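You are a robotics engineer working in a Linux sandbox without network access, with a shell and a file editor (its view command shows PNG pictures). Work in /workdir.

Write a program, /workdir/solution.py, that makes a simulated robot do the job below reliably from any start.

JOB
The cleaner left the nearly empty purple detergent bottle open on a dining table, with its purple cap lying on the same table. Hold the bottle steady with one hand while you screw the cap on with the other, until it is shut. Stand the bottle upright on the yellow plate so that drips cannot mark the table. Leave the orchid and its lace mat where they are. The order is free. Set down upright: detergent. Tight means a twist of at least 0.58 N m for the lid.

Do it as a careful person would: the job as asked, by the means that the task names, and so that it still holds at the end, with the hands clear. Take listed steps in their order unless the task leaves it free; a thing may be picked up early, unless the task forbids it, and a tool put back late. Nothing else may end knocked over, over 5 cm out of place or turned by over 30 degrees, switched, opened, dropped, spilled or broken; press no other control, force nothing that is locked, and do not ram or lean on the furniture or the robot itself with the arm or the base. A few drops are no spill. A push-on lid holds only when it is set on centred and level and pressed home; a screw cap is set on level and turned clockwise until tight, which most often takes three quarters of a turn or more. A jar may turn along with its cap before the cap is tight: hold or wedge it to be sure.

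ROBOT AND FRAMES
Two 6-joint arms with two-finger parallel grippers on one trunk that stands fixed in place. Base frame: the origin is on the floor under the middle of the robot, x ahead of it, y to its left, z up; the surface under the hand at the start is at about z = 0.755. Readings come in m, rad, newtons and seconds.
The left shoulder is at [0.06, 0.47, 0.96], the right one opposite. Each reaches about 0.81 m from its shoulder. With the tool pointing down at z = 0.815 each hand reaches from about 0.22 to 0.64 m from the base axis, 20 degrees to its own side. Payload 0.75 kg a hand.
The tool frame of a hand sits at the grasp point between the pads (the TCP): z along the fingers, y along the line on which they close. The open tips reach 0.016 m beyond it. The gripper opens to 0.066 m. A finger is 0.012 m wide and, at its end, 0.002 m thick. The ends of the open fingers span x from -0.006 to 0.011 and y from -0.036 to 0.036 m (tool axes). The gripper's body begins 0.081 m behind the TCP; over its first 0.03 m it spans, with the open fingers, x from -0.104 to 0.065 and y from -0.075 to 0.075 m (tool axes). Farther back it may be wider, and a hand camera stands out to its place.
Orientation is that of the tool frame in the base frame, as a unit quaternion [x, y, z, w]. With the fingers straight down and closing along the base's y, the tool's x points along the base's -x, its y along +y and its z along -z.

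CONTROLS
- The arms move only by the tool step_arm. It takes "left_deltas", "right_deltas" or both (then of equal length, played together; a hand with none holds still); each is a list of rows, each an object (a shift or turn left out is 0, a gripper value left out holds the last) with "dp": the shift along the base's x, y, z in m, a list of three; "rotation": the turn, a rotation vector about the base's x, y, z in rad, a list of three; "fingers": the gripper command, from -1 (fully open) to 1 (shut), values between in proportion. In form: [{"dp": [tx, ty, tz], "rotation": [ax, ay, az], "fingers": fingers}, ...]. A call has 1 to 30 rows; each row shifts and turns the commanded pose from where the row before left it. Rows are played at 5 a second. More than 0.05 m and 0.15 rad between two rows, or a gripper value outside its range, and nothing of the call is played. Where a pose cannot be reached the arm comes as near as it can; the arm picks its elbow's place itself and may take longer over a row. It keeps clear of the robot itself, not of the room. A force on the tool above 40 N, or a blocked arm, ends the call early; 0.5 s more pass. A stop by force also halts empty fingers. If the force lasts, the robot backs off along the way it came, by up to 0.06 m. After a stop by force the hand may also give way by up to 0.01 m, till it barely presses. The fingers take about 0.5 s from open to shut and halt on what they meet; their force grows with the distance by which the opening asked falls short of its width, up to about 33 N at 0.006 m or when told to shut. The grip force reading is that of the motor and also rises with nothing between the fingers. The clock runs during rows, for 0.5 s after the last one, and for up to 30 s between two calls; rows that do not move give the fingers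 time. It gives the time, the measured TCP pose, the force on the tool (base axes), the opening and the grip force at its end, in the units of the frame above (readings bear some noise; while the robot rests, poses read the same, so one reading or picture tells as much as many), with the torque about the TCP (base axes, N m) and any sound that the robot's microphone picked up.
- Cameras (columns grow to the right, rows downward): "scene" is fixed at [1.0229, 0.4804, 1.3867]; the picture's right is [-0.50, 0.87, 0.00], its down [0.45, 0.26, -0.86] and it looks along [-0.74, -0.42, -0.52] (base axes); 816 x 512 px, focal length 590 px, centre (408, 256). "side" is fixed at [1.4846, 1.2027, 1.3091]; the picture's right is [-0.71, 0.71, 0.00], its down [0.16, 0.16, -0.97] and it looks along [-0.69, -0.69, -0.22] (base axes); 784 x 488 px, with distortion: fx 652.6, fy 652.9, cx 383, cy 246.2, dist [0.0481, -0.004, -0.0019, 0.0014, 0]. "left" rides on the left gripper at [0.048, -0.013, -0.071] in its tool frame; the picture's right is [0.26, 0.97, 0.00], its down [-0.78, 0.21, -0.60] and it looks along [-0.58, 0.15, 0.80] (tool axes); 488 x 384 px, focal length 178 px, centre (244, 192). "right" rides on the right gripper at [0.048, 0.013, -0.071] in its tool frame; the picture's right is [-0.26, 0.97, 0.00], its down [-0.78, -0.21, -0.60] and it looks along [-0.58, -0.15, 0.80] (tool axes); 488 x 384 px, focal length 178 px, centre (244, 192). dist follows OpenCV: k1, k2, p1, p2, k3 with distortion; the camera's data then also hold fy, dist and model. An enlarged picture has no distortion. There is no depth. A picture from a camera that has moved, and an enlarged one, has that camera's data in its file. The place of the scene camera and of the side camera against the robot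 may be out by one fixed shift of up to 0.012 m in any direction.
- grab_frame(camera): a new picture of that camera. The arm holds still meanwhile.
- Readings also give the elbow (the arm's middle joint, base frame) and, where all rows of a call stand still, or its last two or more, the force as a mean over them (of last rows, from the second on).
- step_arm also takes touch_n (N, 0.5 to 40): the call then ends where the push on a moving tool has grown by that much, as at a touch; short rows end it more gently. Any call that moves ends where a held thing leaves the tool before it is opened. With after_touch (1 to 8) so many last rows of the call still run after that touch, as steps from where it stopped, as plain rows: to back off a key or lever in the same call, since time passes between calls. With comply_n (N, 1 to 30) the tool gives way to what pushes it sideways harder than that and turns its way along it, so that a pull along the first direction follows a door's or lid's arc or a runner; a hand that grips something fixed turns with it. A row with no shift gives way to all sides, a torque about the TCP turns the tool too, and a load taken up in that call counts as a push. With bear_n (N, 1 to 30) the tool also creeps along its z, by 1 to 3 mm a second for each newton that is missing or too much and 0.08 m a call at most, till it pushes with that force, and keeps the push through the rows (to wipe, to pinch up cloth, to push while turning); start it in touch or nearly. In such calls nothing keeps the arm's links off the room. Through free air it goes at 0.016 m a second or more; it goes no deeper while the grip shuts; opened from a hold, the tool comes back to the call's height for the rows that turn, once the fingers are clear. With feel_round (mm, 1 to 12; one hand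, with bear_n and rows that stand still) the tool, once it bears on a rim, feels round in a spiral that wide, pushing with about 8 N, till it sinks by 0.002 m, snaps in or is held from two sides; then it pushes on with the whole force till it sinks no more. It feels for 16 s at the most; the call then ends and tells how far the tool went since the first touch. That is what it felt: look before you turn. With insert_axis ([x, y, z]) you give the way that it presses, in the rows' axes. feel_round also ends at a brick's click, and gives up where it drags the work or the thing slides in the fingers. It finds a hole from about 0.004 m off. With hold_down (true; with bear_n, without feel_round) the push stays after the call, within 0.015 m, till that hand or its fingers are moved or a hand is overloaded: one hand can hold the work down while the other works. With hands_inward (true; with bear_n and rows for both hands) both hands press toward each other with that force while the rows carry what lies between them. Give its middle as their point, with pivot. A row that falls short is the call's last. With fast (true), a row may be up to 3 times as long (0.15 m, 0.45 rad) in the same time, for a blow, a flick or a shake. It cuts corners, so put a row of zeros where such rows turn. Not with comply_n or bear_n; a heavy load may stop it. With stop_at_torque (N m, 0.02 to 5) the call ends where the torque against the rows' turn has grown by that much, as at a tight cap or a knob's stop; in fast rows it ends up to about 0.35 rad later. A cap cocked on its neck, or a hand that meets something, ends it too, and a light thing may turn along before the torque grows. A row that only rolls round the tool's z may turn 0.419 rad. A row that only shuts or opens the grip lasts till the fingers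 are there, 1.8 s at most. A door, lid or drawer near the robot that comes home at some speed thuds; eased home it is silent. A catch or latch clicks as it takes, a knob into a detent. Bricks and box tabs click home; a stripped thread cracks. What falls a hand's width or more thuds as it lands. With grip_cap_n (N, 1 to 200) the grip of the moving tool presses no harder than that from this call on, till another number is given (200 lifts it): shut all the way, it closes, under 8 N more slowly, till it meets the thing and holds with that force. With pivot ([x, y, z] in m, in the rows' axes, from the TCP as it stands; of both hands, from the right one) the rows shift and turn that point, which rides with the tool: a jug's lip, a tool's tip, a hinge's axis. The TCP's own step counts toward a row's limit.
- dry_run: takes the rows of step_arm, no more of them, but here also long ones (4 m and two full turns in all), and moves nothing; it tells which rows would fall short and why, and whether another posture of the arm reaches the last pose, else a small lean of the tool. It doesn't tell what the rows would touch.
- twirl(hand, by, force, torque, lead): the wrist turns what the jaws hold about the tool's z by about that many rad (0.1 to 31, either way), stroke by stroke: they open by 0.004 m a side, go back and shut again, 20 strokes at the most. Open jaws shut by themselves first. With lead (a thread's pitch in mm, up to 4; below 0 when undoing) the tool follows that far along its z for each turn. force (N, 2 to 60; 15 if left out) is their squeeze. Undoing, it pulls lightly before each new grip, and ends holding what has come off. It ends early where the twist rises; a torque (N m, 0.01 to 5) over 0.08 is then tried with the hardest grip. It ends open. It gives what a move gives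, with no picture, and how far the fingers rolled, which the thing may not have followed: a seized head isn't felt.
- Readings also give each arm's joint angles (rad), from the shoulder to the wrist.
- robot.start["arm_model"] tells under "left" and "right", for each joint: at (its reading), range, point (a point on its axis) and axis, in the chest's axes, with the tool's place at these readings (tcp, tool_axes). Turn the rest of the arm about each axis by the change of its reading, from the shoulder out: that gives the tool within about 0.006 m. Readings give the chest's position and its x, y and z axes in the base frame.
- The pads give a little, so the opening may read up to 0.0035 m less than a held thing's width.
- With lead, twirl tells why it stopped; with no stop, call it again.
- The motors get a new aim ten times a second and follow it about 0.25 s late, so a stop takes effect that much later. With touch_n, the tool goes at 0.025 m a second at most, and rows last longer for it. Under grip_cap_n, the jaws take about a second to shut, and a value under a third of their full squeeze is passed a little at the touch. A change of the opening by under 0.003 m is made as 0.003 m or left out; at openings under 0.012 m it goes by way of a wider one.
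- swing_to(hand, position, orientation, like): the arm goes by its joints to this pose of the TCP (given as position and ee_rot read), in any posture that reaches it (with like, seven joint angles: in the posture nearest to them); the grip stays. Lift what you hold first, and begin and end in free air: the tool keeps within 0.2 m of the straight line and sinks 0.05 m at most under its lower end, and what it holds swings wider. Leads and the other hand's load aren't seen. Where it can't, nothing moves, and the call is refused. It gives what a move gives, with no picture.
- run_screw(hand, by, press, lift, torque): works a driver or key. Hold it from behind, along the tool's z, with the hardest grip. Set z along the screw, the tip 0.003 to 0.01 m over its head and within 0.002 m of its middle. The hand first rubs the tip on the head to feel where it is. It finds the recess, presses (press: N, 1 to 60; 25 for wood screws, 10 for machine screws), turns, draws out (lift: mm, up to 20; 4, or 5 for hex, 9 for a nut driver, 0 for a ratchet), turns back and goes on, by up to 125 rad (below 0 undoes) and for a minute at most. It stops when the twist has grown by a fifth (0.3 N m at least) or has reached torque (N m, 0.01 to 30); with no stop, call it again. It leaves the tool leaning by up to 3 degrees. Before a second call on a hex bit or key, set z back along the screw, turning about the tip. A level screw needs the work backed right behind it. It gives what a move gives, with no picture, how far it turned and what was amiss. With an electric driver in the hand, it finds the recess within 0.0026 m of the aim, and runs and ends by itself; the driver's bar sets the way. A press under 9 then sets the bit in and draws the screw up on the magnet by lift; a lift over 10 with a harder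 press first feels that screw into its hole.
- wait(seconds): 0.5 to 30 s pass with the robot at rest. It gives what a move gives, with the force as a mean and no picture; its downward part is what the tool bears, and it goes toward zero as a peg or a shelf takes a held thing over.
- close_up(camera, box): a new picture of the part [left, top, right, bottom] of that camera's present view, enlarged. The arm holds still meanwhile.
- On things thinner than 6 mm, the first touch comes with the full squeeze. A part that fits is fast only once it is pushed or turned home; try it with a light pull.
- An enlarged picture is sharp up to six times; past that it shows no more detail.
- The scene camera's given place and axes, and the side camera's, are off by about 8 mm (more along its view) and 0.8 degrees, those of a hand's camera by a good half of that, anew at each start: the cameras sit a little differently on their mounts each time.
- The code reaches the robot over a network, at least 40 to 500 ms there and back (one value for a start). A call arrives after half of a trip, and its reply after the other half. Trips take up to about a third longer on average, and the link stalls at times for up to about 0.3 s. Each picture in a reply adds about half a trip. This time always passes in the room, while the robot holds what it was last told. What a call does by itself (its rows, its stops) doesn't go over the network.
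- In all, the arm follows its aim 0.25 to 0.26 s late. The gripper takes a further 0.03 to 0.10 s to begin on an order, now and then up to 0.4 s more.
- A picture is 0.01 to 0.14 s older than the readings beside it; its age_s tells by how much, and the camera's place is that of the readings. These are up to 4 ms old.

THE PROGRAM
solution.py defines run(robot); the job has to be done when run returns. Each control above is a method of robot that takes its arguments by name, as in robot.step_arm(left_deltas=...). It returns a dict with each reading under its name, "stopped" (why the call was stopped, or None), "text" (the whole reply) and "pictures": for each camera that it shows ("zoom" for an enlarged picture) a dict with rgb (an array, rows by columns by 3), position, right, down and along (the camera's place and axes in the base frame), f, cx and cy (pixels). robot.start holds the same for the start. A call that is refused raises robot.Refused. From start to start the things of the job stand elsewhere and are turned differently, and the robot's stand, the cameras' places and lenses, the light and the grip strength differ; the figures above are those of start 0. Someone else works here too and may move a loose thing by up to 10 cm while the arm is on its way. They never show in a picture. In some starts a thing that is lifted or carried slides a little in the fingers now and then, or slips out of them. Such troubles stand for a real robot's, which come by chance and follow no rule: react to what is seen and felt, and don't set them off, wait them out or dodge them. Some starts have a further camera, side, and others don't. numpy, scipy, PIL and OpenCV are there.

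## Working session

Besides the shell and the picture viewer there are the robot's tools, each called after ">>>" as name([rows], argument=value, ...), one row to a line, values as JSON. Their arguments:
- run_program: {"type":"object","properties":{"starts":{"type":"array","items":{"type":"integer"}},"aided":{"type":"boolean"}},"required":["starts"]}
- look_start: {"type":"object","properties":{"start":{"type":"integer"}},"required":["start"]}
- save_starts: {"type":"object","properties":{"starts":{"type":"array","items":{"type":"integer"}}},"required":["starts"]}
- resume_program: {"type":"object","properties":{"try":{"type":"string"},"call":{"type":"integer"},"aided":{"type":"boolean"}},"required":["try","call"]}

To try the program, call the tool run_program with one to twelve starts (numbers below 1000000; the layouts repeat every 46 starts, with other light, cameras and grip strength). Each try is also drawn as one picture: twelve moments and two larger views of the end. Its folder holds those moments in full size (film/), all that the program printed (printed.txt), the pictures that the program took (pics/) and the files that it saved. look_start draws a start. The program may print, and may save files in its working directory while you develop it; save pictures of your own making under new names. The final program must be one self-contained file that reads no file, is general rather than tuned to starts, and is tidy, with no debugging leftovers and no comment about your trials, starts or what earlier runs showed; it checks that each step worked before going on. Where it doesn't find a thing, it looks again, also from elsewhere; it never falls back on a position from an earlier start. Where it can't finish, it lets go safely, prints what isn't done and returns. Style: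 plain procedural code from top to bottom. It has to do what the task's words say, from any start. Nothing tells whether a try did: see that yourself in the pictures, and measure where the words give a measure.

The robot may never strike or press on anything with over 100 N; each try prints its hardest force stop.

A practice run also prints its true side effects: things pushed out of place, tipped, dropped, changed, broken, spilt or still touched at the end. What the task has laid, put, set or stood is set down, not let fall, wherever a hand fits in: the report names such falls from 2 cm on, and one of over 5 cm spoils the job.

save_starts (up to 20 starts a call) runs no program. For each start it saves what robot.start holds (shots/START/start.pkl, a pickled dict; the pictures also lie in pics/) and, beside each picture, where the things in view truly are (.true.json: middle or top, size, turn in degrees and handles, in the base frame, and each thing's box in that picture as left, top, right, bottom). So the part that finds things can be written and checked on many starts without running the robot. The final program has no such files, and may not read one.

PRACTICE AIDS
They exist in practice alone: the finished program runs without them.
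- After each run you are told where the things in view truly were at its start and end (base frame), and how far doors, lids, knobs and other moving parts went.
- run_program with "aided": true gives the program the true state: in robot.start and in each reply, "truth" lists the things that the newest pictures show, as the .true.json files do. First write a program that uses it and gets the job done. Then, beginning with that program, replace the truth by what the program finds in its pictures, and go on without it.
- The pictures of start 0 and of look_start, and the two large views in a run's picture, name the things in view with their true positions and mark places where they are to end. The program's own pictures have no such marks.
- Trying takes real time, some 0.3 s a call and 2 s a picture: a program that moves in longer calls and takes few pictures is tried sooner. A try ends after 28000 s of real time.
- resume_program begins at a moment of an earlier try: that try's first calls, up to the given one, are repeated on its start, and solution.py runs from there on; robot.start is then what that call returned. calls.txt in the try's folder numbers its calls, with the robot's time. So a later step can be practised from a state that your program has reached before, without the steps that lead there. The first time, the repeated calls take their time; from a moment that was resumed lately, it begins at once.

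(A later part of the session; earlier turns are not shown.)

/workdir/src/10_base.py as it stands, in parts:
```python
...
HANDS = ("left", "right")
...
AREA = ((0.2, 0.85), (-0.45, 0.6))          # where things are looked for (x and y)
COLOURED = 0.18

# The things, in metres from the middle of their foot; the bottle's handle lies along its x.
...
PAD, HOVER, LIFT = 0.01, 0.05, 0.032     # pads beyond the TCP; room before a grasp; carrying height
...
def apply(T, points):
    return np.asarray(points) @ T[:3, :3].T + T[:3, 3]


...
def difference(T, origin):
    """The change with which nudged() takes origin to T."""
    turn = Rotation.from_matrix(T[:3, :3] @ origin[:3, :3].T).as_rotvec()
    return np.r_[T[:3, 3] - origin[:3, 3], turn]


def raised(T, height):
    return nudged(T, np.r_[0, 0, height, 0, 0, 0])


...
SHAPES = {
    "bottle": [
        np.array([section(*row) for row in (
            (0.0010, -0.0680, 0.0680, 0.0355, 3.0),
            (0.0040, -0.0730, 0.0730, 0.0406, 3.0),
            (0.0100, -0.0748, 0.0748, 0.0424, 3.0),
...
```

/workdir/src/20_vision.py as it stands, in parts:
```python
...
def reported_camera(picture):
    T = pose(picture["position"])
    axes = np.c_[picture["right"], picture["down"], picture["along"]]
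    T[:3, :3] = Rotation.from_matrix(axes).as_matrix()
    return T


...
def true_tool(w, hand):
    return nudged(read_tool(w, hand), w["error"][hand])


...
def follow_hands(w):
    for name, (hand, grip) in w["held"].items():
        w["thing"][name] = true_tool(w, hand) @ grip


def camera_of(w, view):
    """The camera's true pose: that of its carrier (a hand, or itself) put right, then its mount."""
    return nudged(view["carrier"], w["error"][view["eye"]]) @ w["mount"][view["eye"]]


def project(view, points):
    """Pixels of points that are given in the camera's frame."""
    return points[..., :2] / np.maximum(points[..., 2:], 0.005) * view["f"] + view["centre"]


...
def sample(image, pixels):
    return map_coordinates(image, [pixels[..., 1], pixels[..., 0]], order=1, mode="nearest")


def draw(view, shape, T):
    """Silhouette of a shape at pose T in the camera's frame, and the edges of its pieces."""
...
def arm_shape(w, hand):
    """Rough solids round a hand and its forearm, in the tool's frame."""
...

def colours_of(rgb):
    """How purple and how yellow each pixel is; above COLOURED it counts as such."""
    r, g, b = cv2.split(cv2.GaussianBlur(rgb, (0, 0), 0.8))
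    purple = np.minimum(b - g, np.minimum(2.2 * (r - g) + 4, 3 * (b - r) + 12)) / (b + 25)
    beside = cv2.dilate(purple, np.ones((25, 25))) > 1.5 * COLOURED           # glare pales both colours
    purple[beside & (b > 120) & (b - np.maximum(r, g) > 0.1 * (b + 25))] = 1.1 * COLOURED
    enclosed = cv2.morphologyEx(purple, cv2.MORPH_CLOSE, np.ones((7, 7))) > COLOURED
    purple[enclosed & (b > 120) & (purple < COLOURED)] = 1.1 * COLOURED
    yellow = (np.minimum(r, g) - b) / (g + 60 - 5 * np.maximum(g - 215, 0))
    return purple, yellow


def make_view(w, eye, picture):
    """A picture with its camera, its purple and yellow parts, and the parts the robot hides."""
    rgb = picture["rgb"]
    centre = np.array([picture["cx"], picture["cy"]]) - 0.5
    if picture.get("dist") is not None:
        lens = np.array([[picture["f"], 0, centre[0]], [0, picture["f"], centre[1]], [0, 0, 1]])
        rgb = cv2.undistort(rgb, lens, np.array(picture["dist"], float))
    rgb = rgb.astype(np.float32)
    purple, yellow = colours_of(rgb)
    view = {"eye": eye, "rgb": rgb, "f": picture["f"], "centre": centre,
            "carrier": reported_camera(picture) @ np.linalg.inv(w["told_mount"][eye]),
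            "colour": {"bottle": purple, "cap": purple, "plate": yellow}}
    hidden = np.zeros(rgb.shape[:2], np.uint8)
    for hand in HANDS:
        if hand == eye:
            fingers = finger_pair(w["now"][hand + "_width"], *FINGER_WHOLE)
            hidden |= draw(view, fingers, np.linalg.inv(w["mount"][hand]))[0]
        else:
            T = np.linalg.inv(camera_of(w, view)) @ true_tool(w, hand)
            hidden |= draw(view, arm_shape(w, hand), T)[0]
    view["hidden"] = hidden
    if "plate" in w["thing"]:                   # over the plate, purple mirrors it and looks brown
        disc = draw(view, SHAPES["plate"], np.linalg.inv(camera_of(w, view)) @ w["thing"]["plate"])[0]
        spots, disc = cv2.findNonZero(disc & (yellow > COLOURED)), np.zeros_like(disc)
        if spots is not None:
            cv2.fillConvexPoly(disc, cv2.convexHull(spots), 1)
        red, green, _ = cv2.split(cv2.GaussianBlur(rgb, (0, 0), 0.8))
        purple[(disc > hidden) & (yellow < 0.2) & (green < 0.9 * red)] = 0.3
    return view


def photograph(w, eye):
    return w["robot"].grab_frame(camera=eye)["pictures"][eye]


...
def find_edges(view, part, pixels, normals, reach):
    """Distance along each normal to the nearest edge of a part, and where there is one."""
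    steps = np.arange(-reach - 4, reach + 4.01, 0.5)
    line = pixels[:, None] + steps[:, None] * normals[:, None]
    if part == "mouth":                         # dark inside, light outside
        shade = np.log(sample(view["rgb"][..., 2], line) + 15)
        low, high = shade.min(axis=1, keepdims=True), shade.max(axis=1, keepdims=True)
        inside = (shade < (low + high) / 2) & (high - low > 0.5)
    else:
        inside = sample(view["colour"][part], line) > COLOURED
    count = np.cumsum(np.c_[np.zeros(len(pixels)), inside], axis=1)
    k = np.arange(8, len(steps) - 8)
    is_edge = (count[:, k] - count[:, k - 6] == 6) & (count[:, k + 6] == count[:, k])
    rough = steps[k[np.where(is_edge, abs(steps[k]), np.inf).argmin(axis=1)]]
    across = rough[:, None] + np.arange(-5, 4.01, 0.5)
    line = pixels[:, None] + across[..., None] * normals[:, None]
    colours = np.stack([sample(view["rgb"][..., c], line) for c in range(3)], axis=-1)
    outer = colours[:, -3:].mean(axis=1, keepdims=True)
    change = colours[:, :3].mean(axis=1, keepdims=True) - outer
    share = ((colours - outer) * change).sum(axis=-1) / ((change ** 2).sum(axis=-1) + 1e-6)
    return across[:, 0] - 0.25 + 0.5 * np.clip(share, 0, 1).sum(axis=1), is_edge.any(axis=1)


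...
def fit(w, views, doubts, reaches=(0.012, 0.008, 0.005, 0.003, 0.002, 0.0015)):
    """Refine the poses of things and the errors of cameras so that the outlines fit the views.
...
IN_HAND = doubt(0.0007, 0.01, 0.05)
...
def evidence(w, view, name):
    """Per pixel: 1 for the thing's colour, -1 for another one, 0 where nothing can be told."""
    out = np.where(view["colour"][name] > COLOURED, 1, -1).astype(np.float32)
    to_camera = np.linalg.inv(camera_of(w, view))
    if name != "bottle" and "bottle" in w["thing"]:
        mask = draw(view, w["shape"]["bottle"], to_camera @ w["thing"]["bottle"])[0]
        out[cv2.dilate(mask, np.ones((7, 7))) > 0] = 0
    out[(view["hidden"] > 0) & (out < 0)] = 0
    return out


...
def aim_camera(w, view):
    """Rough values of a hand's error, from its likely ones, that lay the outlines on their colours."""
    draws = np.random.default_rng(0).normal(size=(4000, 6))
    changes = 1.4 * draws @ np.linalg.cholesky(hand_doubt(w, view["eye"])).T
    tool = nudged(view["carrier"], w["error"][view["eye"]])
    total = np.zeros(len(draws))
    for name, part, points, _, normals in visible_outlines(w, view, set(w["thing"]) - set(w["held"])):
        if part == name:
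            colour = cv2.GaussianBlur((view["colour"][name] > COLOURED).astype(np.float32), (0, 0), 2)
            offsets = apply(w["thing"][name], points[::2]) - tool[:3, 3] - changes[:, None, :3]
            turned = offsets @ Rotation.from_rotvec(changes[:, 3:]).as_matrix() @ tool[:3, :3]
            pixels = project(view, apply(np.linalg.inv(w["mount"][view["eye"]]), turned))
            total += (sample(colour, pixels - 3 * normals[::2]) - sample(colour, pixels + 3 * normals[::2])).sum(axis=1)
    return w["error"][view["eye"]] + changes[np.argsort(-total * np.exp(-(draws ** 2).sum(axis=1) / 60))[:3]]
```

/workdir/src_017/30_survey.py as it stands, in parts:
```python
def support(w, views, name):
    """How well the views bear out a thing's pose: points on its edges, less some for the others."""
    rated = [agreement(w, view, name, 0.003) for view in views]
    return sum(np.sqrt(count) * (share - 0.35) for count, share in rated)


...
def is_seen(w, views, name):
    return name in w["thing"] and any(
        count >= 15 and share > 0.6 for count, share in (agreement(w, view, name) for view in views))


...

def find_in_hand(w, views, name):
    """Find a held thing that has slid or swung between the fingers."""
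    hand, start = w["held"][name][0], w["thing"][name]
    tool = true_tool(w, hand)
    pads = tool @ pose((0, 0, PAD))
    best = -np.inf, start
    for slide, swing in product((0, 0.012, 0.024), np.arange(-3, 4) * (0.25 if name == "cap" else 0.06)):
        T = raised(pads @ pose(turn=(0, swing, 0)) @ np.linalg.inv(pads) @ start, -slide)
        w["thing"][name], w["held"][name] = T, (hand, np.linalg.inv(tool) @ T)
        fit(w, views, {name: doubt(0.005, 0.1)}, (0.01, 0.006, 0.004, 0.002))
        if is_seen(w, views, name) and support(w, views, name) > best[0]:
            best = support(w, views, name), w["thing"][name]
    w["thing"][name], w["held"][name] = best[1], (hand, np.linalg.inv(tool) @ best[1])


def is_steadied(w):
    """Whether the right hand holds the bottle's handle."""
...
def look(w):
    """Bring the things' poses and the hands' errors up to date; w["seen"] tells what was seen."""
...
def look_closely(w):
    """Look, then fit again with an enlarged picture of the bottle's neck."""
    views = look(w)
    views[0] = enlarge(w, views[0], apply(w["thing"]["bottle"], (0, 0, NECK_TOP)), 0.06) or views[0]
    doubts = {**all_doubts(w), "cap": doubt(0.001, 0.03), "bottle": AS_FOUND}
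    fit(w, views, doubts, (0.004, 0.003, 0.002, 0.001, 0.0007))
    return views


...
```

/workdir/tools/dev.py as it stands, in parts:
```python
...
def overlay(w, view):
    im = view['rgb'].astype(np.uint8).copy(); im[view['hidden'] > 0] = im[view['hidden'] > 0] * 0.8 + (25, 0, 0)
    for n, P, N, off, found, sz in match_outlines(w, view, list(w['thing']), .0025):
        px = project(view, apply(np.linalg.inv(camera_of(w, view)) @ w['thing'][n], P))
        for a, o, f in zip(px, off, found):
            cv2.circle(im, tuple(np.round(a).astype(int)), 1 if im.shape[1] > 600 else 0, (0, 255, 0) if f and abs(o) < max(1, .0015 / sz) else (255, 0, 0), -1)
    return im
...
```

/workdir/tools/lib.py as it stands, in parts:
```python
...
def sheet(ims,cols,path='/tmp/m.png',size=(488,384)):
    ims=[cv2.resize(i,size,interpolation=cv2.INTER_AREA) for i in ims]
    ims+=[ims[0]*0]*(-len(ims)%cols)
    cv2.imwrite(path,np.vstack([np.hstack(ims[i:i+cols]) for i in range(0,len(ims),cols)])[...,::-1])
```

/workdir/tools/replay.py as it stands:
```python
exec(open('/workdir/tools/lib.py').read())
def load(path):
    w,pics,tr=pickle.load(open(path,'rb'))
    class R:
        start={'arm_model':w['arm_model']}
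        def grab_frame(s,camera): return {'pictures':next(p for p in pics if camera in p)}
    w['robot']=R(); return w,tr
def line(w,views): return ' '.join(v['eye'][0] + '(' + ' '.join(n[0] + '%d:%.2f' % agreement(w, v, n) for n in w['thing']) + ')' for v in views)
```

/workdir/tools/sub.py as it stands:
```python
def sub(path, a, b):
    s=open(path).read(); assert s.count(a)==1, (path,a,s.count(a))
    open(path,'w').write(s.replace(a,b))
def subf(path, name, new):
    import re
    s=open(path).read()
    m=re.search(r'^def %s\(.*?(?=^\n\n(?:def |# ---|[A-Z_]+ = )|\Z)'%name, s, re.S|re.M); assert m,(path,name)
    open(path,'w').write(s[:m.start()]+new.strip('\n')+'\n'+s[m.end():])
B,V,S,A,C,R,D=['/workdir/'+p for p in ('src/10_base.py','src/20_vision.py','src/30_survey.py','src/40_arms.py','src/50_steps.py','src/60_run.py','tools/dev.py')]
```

View /tmp/m.png

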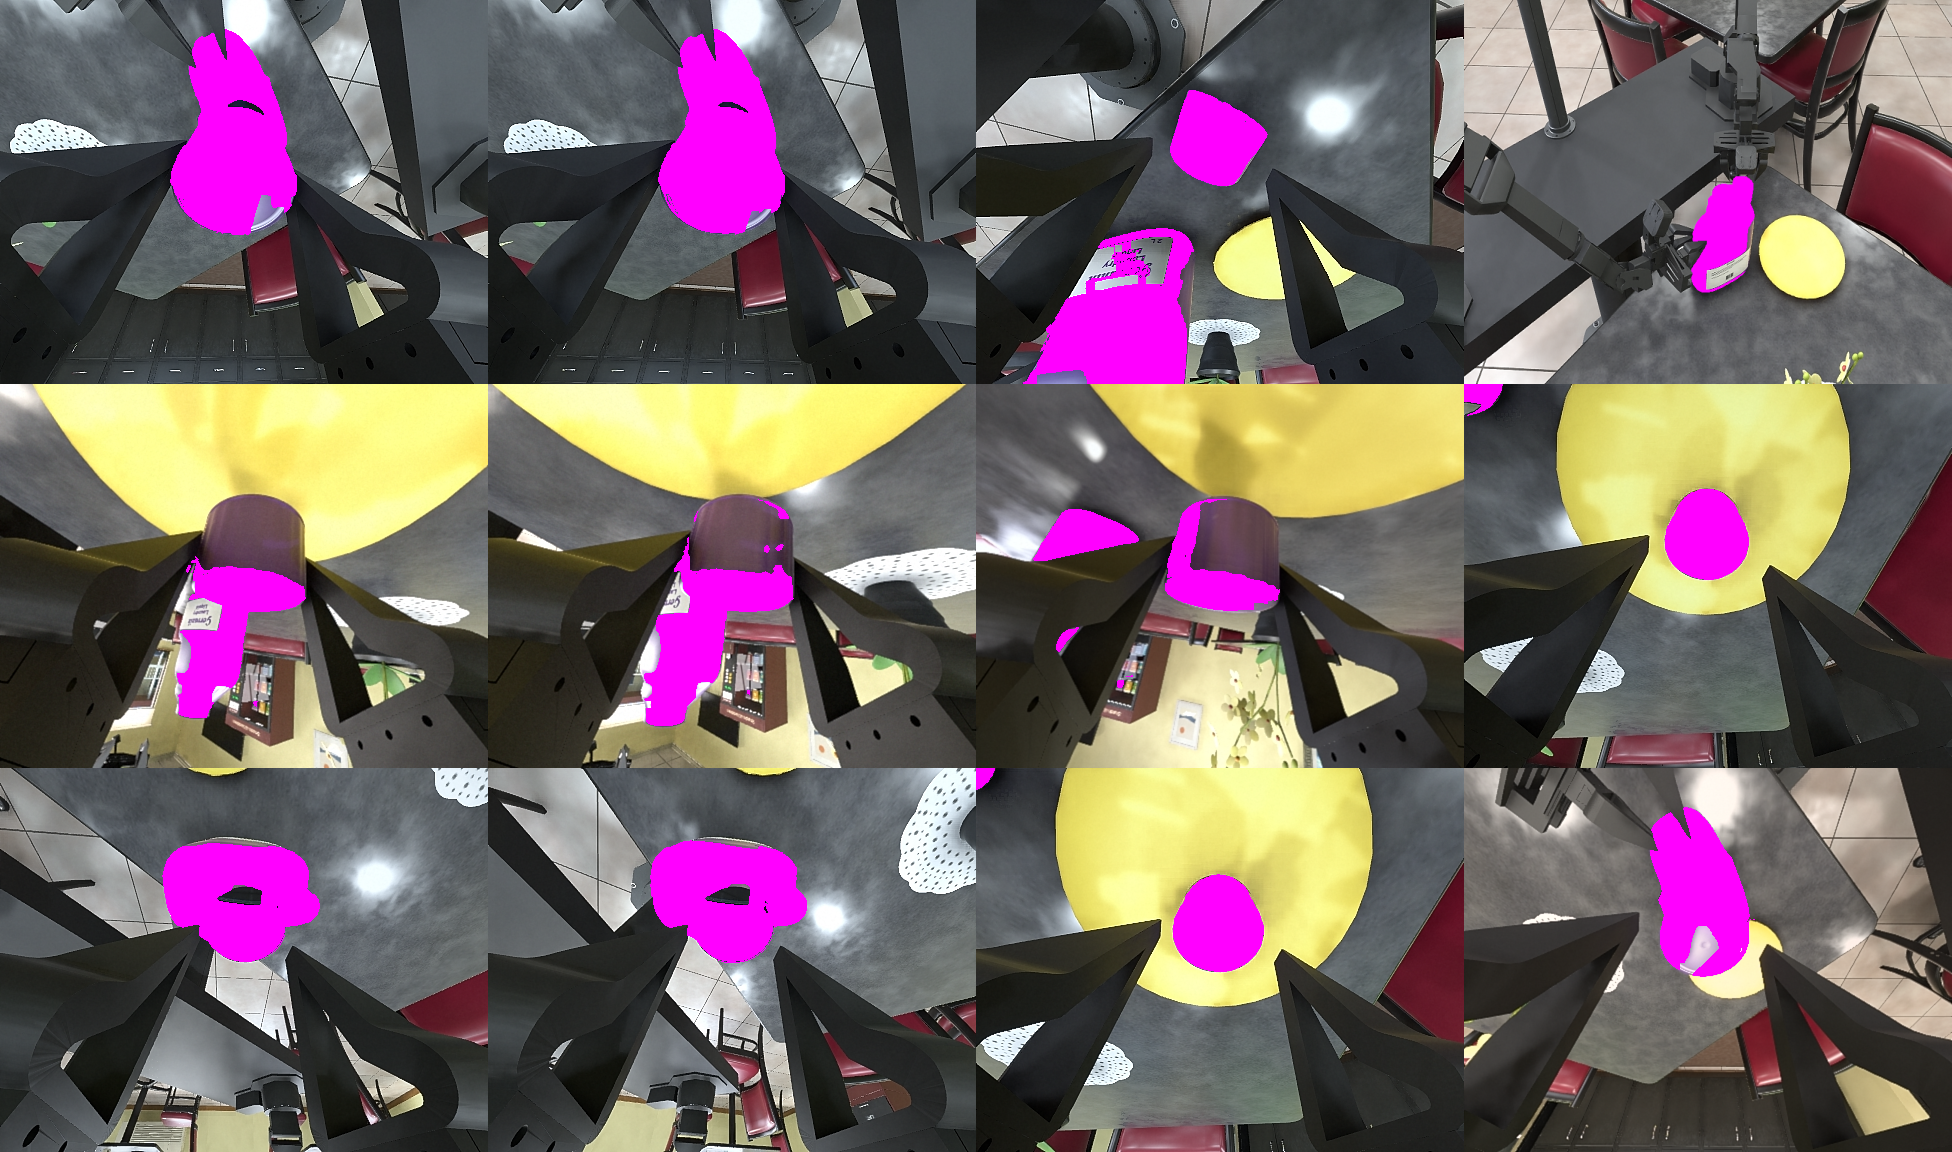

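```bash
cd /workdir && cat > /tmp/a.py <<'E'
exec(open('/workdir/tools/replay.py').read())
for p,pts in (('017_start10/bad08',[(130,230),(140,250),(160,260),(170,290),(150,215),(125,270)]),('017_start10/bad07',[(130,230),(140,250),(160,260),(170,290)]),('017_start16/bad07',[(130,240),(150,260),(170,280),(150,290),(215,330),(250,300)]),('017_start17/bad52',[(170,238),(190,228),(198,225),(180,245)]),('017_start18/bad30',[(215,262),(222,258),(210,268),(226,262),(224,275)])):
    w,tr=load('/workdir/runs/%s.pkl'%p)
    v=make_view(w,'left',photograph(w,'left')); rgb=cv2.GaussianBlur(v['rgb'],(0,0),.8)
    print(p,[tuple(int(c) for c in rgb[y,x]) for y,x in pts])
E
python3 /tmp/a.py
```

```text
017_start10/bad08 [(109, 77, 87), (105, 75, 86), (99, 68, 84), (93, 67, 67), (105, 72, 88), (110, 79, 86)]
017_start10/bad07 [(114, 81, 91), (105, 78, 87), (109, 79, 101), (68, 45, 62)]
017_start16/bad07 [(110, 77, 97), (99, 70, 80), (91, 64, 74), (93, 68, 73), (39, 37, 40), (40, 40, 41)]
017_start17/bad52 [(237, 216, 233), (223, 197, 226), (198, 171, 206), (218, 195, 220)]
017_start18/bad30 [(145, 138, 188), (143, 139, 183), (134, 123, 179), (185, 185, 213), (90, 95, 104)]
```

```bash
cd /workdir && cat > /tmp/e.py <<'E'
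exec(open('/workdir/tools/sub.py').read())
subf(V,'colours_of','''def colours_of(rgb):
    """Masks of the purple and of the yellow pixels.

    Glare pales purple and the plate's light browns it, so a mere tinge counts where it adjoins purple.
    """
    r, g, b = cv2.split(cv2.GaussianBlur(rgb, (0, 0), 0.8))
    purple = np.minimum(b - g, np.minimum(2.2 * (r - g) + 4, 3 * (b - r) + 12)) > 0.18 * (b + 25)
    tinge = ((r + b) / 2 - g) / (g + 25)
    tinged = (tinge > np.median(tinge) + 0.07) & (r < 1.6 * g) & (b > g + 3) & (r > 0.95 * g)
    tinged = cv2.morphologyEx(np.uint8(tinged | purple), cv2.MORPH_OPEN, np.ones((5, 5))) & tinged
    tinged = cv2.morphologyEx(tinged, cv2.MORPH_OPEN, np.ones((3, 3)))
    patches = cv2.connectedComponents(tinged | purple)[1]
    purple = np.isin(patches, np.unique(patches[purple]))
    yellow = np.minimum(r, g) - b > 0.18 * (g + 60 - 5 * np.maximum(g - 215, 0))
    return purple, yellow
''')
E
python3 /tmp/e.py; cat > /tmp/a.py <<'E'
exec(open('/workdir/tools/replay.py').read())
import random; random.seed(1)
fs=glob.glob('/workdir/runs/01[67]_start*/pics/*.png'); fs=[f for f in fs if 'side' not in f]; random.shuffle(fs)
res=[]
for f in fs[:700]:
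    rgb=cv2.imread(f)[...,::-1].astype(np.float32)
    r, g, b = cv2.split(cv2.GaussianBlur(rgb, (0, 0), 0.8))
    old = np.minimum(b - g, np.minimum(2.2 * (r - g) + 4, 3 * (b - r) + 12)) > 0.18 * (b + 25)
    new=colours_of(rgb)[0]; res.append(((new&~old).mean(),f))
res.sort(reverse=True); print([round(res[k][0]*1000,1) for k in (0,5,10,20,50,100,300)])
ims=[];seen={}
pick=[]
for a,f in res:
    k=f.split('/')[3]+f.split('_')[-1]
    if k not in seen: seen[k]=1; pick.append(f)
for f in pick[:12]:
    rgb=cv2.imread(f)[...,::-1].astype(np.float32)
    r, g, b = cv2.split(cv2.GaussianBlur(rgb, (0, 0), 0.8))
    old = np.minimum(b - g, np.minimum(2.2 * (r - g) + 4, 3 * (b - r) + 12)) > 0.18 * (b + 25)
    new=colours_of(rgb)[0]; m=rgb.astype(np.uint8); m[new&~old]=(0,255,0); ims.append(m); print(f[14:],end=' ')
sheet(ims,4,size=(400,315))
E
python3 /tmp/a.py
```

```text
[np.float64(99.0), np.float64(25.9), np.float64(23.9), np.float64(18.1), np.float64(12.6), np.float64(7.5), np.float64(2.9)]
017_start16/pics/050_left.png 016_start0/pics/039_left.png 017_start13/pics/262_zoom.png 017_start17/pics/048_left.png 017_start15/pics/043_left.png 017_start13/pics/039_left.png 016_start6/pics/043_left.png 017_start4/pics/042_left.png 016_start4/pics/032_left.png 016_start6/pics/185_zoom.png 017_start8/pics/200_zoom.png 016_start5/pics/040_left.png 
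```

View /tmp/m.png

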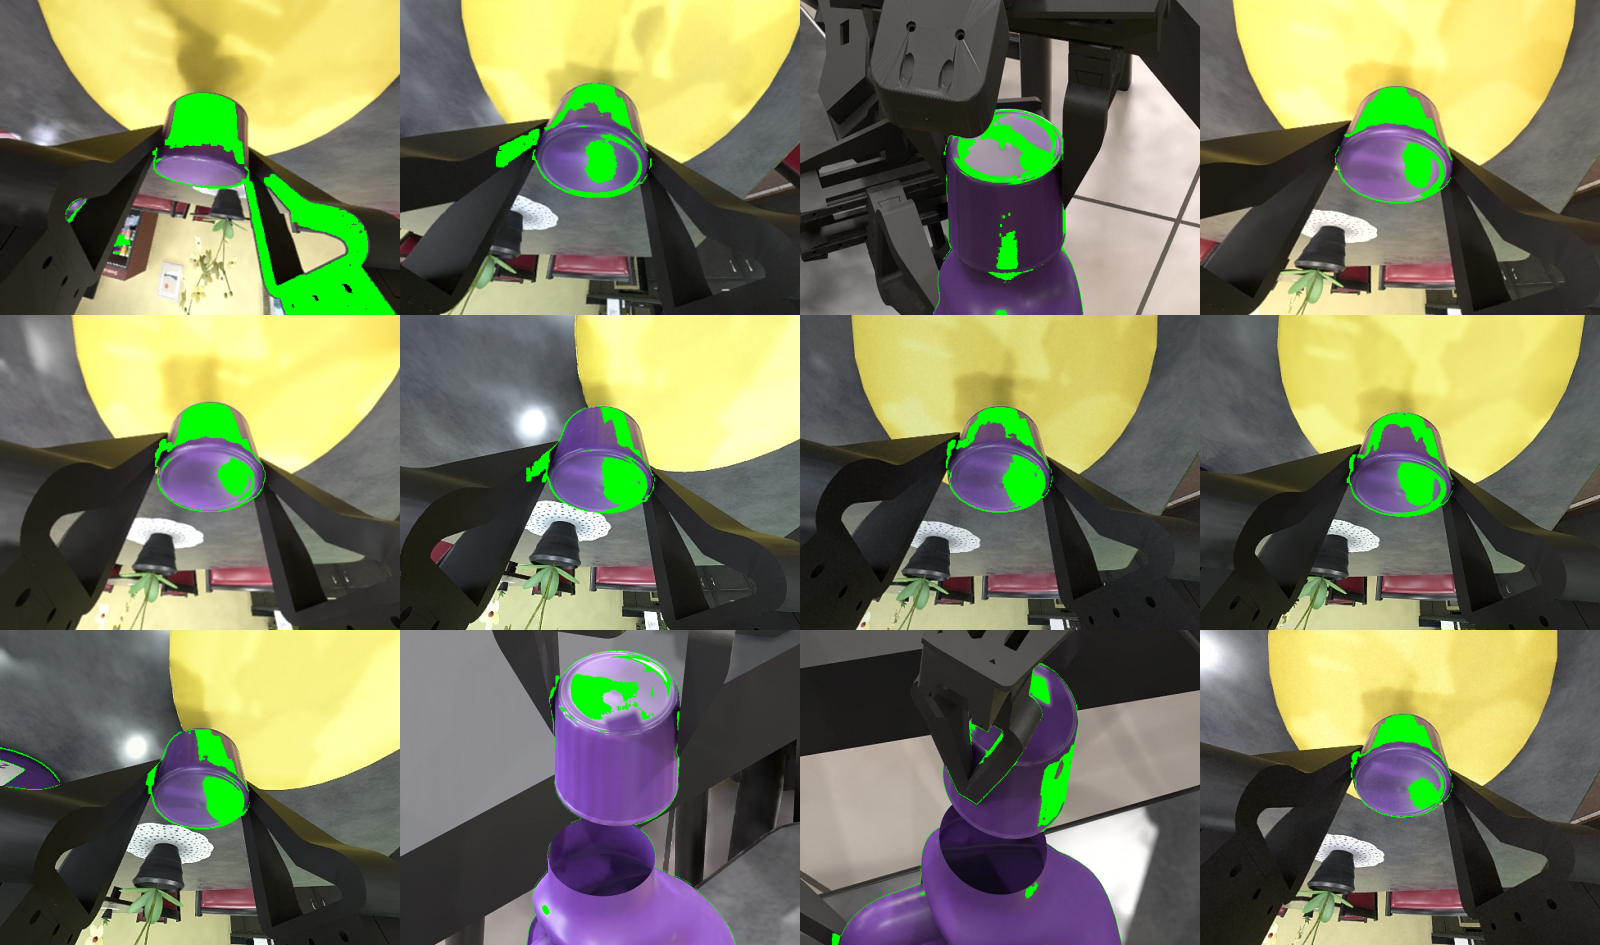

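```bash
cd /workdir && cat > /tmp/e.py <<'E'
exec(open('/workdir/tools/sub.py').read())
subf(V,'colours_of','''def colours_of(rgb):
    """Masks of the purple and of the yellow pixels, and of those that are brownish.

    Glare pales purple and the plate's light browns it, so a mere tinge counts where it adjoins purple.
    """
    r, g, b = cv2.split(cv2.GaussianBlur(rgb, (0, 0), 0.8))
    purple = np.minimum(b - g, np.minimum(2.2 * (r - g) + 4, 3 * (b - r) + 12)) > 0.18 * (b + 25)
    yellow = np.minimum(r, g) - b > 0.18 * (g + 60 - 5 * np.maximum(g - 215, 0))
    tinge = ((r + b) / 2 - g) / (g + 25)
    cast = np.median(np.append(tinge[~yellow & (abs(tinge) < 0.1)], 0))
    tinged = (tinge > cast + 0.07) & (0.95 * g < r) & (r < 1.6 * g) & (b > g + 3) & (r + b > 130)
    tinged = cv2.morphologyEx(np.uint8(tinged), cv2.MORPH_OPEN, np.ones((3, 3)))
    patches = cv2.connectedComponents(tinged | purple)[1]
    return np.isin(patches, np.unique(patches[purple])), yellow, ~yellow & (g < 0.9 * r)
''')
subf(V,'make_view','''def make_view(w, eye, picture):
    """A picture with its camera, its purple and yellow parts, and the parts the robot hides."""
    rgb = picture["rgb"].astype(np.float32)
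    view = {"eye": eye, "rgb": rgb, "f": picture["f"],
            "centre": np.array([picture["cx"], picture["cy"]]) - 0.5,
            "carrier": reported_camera(picture) @ np.linalg.inv(w["told_mount"][eye]),
            "hidden": np.zeros(rgb.shape[:2], np.uint8)}
    if picture.get("dist") is not None:
        lens = np.c_[np.eye(3, 2) * view["f"], np.r_[view["centre"], 1]]
        view["rgb"] = cv2.undistort(rgb, lens, np.array(picture["dist"], float))
    to_camera = np.linalg.inv(camera_of(w, view))
    for hand in HANDS:
        shape = arm_shape(w, hand)[-2 if hand == eye else 0:]       # of its own arm it sees the fingers
        T = np.linalg.inv(w["mount"][hand]) if hand == eye else to_camera @ true_tool(w, hand)
        view["hidden"] |= draw(view, shape, T)[0]
    purple, yellow, brown = colours_of(view["rgb"])
    if "plate" in w["thing"]:                   # in front of the plate, brown is purple that mirrors it
        spots = cv2.findNonZero(draw(view, SHAPES["plate"], to_camera @ w["thing"]["plate"])[0] & yellow)
        if spots is not None:
            disc = cv2.fillConvexPoly(np.zeros_like(view["hidden"]), cv2.convexHull(spots), 1)
            purple |= brown & (disc > view["hidden"])
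    purple, yellow = np.float32(purple), np.float32(yellow)
    return dict(view, colour={"bottle": purple, "cap": purple, "plate": yellow})
''')
sub(V,'''sample(view["colour"][part], line) > COLOURED''','''sample(view["colour"][part], line) > 0.5''')
sub(V,'''np.where(view["colour"][name] > COLOURED, 1, -1).astype(np.float32)''','''2 * view["colour"][name] - 1''')
sub(V,'''cv2.GaussianBlur((view["colour"][name] > COLOURED).astype(np.float32), (0, 0), 2)''','''cv2.GaussianBlur(view["colour"][name], (0, 0), 2)''')
sub(B,'''COLOURED = 0.18
''','')

subf(S,'find_in_hand','''def find_in_hand(w, views, name):
    """Find a held thing that has slid or swung between the fingers, which it can do only along the pads."""
    hand, start = w["held"][name][0], w["thing"][name]
    tool = true_tool(w, hand)
    x, y, z = tool[:3, :3].T
    ways = np.array([np.r_[0.004 * x, 0, 0, 0], np.r_[0.004 * z, 0, 0, 0],
                     0.06 * np.r_[np.cross(y, start[:3, 3] - apply(tool, (0, 0, PAD))), y]])
    best = support(w, views, name) + 1, start
    for slide in (0, 0.008, 0.016, 0.024):
        w["held"][name] = hand, np.linalg.inv(tool) @ raised(start, -slide)
        fit(w, views, {name: ways.T @ ways + IN_HAND}, (0.008, 0.006, 0.004, 0.002))
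        if is_seen(w, views, name) and support(w, views, name) > best[0]:
            best = support(w, views, name), w["thing"][name]
    w["held"][name] = hand, np.linalg.inv(tool) @ best[1]
    follow_hands(w)
''')
sub(S,'''    fit(w, views, doubts, (0.004, 0.003, 0.002, 0.001, 0.0007))
''','''    fit(w, views, doubts, (0.004, 0.003, 0.002, 0.001, 0.0007))
    w["seen"] |= {name for name in w["thing"] if is_seen(w, views, name)}
''')
E
python3 /tmp/e.py; grep -n COLOURED src/*.py; cat > tools/allbad.py <<'E'
exec(open('/workdir/tools/replay.py').read())
for p in sys.argv[1:]:
    w,tr=load(p); t=time.time(); g={n:h[1].copy() for n,h in w['held'].items()}; v=look(w)
    offs=[(n[0],(apply(T,(0,0,{'bottle':.114,'cap':.02,'plate':.007}[n]))-tr[n]['centre'])*1000) for n,T in w['thing'].items() if n in tr and n!='plate']
    print(p[5:-4],sorted(n[0] for n in w['seen']),sorted(n[0] for n in w['sighted']),line(w,v),*[f'{a}{b}' for a,b in offs],*[difference(w['held'][n][1],g[n])*(1000,1000,1000,57,57,57) for n in g],'%.1fs'%(time.time()-t))
E
python3 tools/allbad.py runs/017_start18/bad3?.pkl runs/017_start1[0367]/bad*.pkl runs/016*/bad*.pkl | sed "s/'//g"
```

```text
017_start18/bad30 [b, c, p] [l, s] s(c15:0.67 p265:1.00 b133:0.71) l(c116:0.98 p0:0.00 b187:0.93) c[-2.8 -4.2  0.8] b[-4.1 -2.5 -0.8] [-0.3 -0.9  0.6 -0.2 -0.1  0.4] 0.2s
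017_start18/bad34 [b, c, p] [l, s] s(c14:0.71 p265:1.00 b135:0.69) l(c122:0.99 p0:0.00 b190:0.92) c[-2.6 -4.2  0.7] b[-4.3 -2.4 -1.1] [-0.5 -0.6  0.4 -0.  -0.1 -0.4] 0.2s
017_start10/bad07 [b, c, p] [l, r, s] s(c37:0.95 p143:1.00 b251:0.80) l(c91:0.99 p0:0.00 b74:0.74) r(c17:1.00 p65:1.00 b134:0.88) c[-3.8 -8.   1.3] b[-3.1 -7.  -0.2] [ 0.2 -0.8  0.3 -0.4 -0.2 -0.4] 0.2s
017_start10/bad08 [b, c, p] [l, r, s] s(c33:1.00 p211:0.98 b252:0.79) l(c91:0.69 p124:0.86 b90:0.54) r(c22:0.36 p65:1.00 b179:0.84) c[-3.7 -7.8  1. ] b[-3.  -7.  -0.2] [-0.7  1.7  1.1  0.4  0.4 -0.6] 2.2s
017_start13/bad30 [b, c, p] [l, s] s(p240:0.97 b172:0.69 c81:0.96) l(p0:0.00 b281:0.90 c0:0.00) r(p10:0.90 b103:0.44 c0:0.00) b[-3.9 -2.  -2. ] c[-2.9 -0.1 -0.5] [-0.1 -0.   0.  -0.1 -0.1  0.2] 0.8s
017_start13/bad31 [b, c, p] [l, r, s] s(p240:0.97 b172:0.78 c81:0.96) l(p0:0.00 b275:0.88 c0:0.00) r(p0:0.00 b88:0.66 c0:0.00) b[-3.  -3.2 -3.2] c[-2.9 -0.1 -0.5] [0.2 0.1 0.  0.1 0.1 0.7] 0.2s
017_start13/bad42 [c, p] [l, s] s(b0:0.00 c34:0.91 p187:1.00) l(b0:0.00 c199:0.97 p216:1.00) b[-1.5 -1.9 -1.2] c[-2.9 -0.5 -0.4] 1.1s
017_start13/bad43 [c, p] [l, s] s(b0:0.00 c24:0.83 p178:1.00) l(b0:0.00 c216:0.97 p202:1.00) b[-2.5 -1.9 -1.2] c[-3.1 -0.4 -0.2] 1.1s
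017_start16/bad07 [b, c, p] [l, r, s] s(c66:0.95 p170:1.00 b226:0.88) l(c132:0.90 p0:0.00 b105:0.35) r(c0:0.00 p51:0.98 b119:0.79) c[-0.3 -2.4  0.8] b[-3.  -1.5 -0.3] [ 0.8 -0.1  0.3 -0.  -0.3 -0.4] 2.1s
017_start17/bad52 [p] [l, s] s(p288:0.91 b212:0.29) l(p82:0.98 b345:0.55) b[-2.2  6.2 -3.3] 2.3s
017_start17/bad53 [p] [l, s] s(p295:0.87 b247:0.38) l(p182:1.00 b170:0.35) b[-0.4  4.4 -1.4] 1.9s
017_start17/bad54 [p] [l, s] s(p292:0.83 b243:0.39) l(p210:0.91 b176:0.39) b[-0.9  3.4 -0.2] 1.9s
017_start17/bad55 [b, p] [l, s] s(p295:0.85 b231:0.39) l(p0:0.00 b203:0.91) b[-3.3  1.9 -1.9] 1.9s
016_start3/bad05 [b, c, p] [l, r, s] s(c0:0.00 p163:1.00 b148:0.70) l(c75:0.84 p0:0.00 b152:0.62) r(c0:0.00 p50:1.00 b131:0.85) c[ 1.1  2.9 -1. ] b[ 1.6  2.5 -0.6] [ 0.3 -0.4  0.4  0.  -0.3 -0.2] 0.2s
016_start3/bad06 [b, p] [r, s] s(c0:0.00 p166:1.00 b176:0.71) l(c88:0.27 p0:0.00 b150:0.53) r(c14:1.00 p43:1.00 b142:0.83) c[0.6 4.3 0.8] b[ 1.5  2.3 -0.6] [-0.4 -0.1 -0.4 -0.   0.1 -0.1] 0.9s
016_start3/bad07 [b, p] [r, s] s(c21:0.52 p125:1.00 b178:0.70) l(c101:0.20 p0:0.00 b63:0.32) r(c13:0.15 p41:1.00 b138:0.83) c[-0.8  3.4 -8.1] b[ 1.6  2.5 -0.7] [-0.3  1.9  0.4  0.5  0.1  0. ] 2.0s
016_start4/bad53 [p] [l, s] s(p237:1.00 b191:0.51) l(p60:1.00 b213:0.51) b[-0.   3.2 -1.8] 2.2s
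016_start4/bad54 [b, p] [l, s] s(p237:1.00 b213:0.69) l(p194:0.98 b175:0.46) b[ 0.1  1.6 -0.3] 2.3s
016_start4/bad58 [p] [s] s(p237:1.00 b170:0.29) l(p108:1.00 b335:0.45) b[ 3.2  5.3 -3. ] 2.5s
016_start4/bad59 [p] [l, s] s(p238:1.00 b219:0.26) l(p202:0.97 b157:0.37) b[ 3.9  1.6 -2.9] 2.3s
016_start5/bad23 [b, c, p] [l, s] s(c94:0.96 p280:1.00 b171:0.94) l(c0:0.00 p0:0.00 b282:0.91) r(c0:0.00 p14:0.93 b94:0.47) c[-6.7 -1.5 -0.2] b[-6.7 -1.7 -1.5] [-0.3 -0.1 -0.2 -0.  -0.1 -0.1] 0.9s
016_start5/bad24 [b, c, p] [l, r, s] s(c94:0.96 p281:1.00 b156:0.89) l(c0:0.00 p0:0.00 b284:0.85) r(c0:0.00 p13:1.00 b81:0.62) c[-6.6 -1.5 -0.2] b[-6.5 -1.6 -3. ] [ 0.1 -0.  -0.2  0.2 -0.  -0.5] 0.2s
```

```bash
cd /workdir && grep -A3 -E "^LOOK (51|52|53|54|55|56) " runs/017_start17/dev.txt | grep -E "LOOK|bottle \[" | sed -E "s/ +/ /g; s/'//g" | cut -c1-170; cat > tools/showbad.py <<'E'
exec(open('/workdir/tools/replay.py').read())
ims=[]
for p in sys.argv[1:]:
    w,tr=load(p); vs=look(w)
    for v in vs[:2]:
        im=overlay(w,v)
        if v['eye']=='scene':
            c=project(v,apply(np.linalg.inv(camera_of(w,v)),apply(w['thing']['bottle'],(0,0,.1)))).astype(int)
            im=im[max(c[1]-125,0):c[1]+115,max(c[0]-130,0):c[0]+175]
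        ims.append(im)
sheet(ims,4,size=(440,346))
E
python3 tools/showbad.py runs/017_start17/bad5[24].pkl runs/016_start3/bad07.pkl runs/017_start10/bad08.pkl
```

```text
LOOK 51 reach_for seen [bottle, plate] sighted [left, scene] held [] s(p293:0.86 b195:0.74) l(p133:1.00 b365:0.97)
 bottle [425.7 128.8 754.5] yaw -96 lean 0.5 | true [426. 133. 869.] off [-1. -3.6 -0.5] yaw -96.0 tilt 0 [0.755, 0.983]
LOOK 52 find_things seen [plate] sighted [left, scene] held [] s(p287:0.92 b213:0.29) l(p83:0.98 b343:0.52)
 bottle [432.1 134.7 755.7] yaw 76 lean 0.8 | true [435. 130. 873.] off [-2.5 6.1 -3.4] yaw -108.0 tilt 5 [0.752, 0.994]
LOOK 53 find_things seen [plate] sighted [left, scene] held [] s(p292:0.78 b249:0.39) l(p182:1.00 b173:0.31)
 bottle [434.1 132. 757.5] yaw 77 lean 0.8 | true [435. 129. 873.] off [-0.2 4.6 -1.6] yaw -108.0 tilt 5 [0.752, 0.993]
LOOK 54 find_things seen [plate] sighted [left] held [] s(p292:0.75 b246:0.41) l(p210:0.96 b179:0.37)
 bottle [434.5 130.8 757.8] yaw 78 lean 0.9 | true [436. 129. 872.] off [-0.7 3.5 -0.2] yaw -108.0 tilt 5 [0.752, 0.993]
LOOK 55 find_things seen [plate] sighted [] held [] s(p293:0.79 b245:0.37) l(p0:0.00 b182:0.51)
 bottle [435.2 130.2 757.9] yaw 76 lean 0.9 | true [436. 129. 872.] off [ 0.2 2.7 -0.1] yaw -108.0 tilt 4 [0.752, 0.992]
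LOOK 56 stand_on_plate seen [bottle, plate] sighted [left, right, scene] held [] s(p295:0.80 b265:0.76) l(p0:0.00 b214:0.85) r(p42:0.98 b122:0.79)
 bottle [435.2 120.8 755.2] yaw -102 lean 0.0 | true [435. 124. 869.] off [ 0.3 -3.2 0.2] yaw -101.0 tilt 0 [0.755, 0.983]
```

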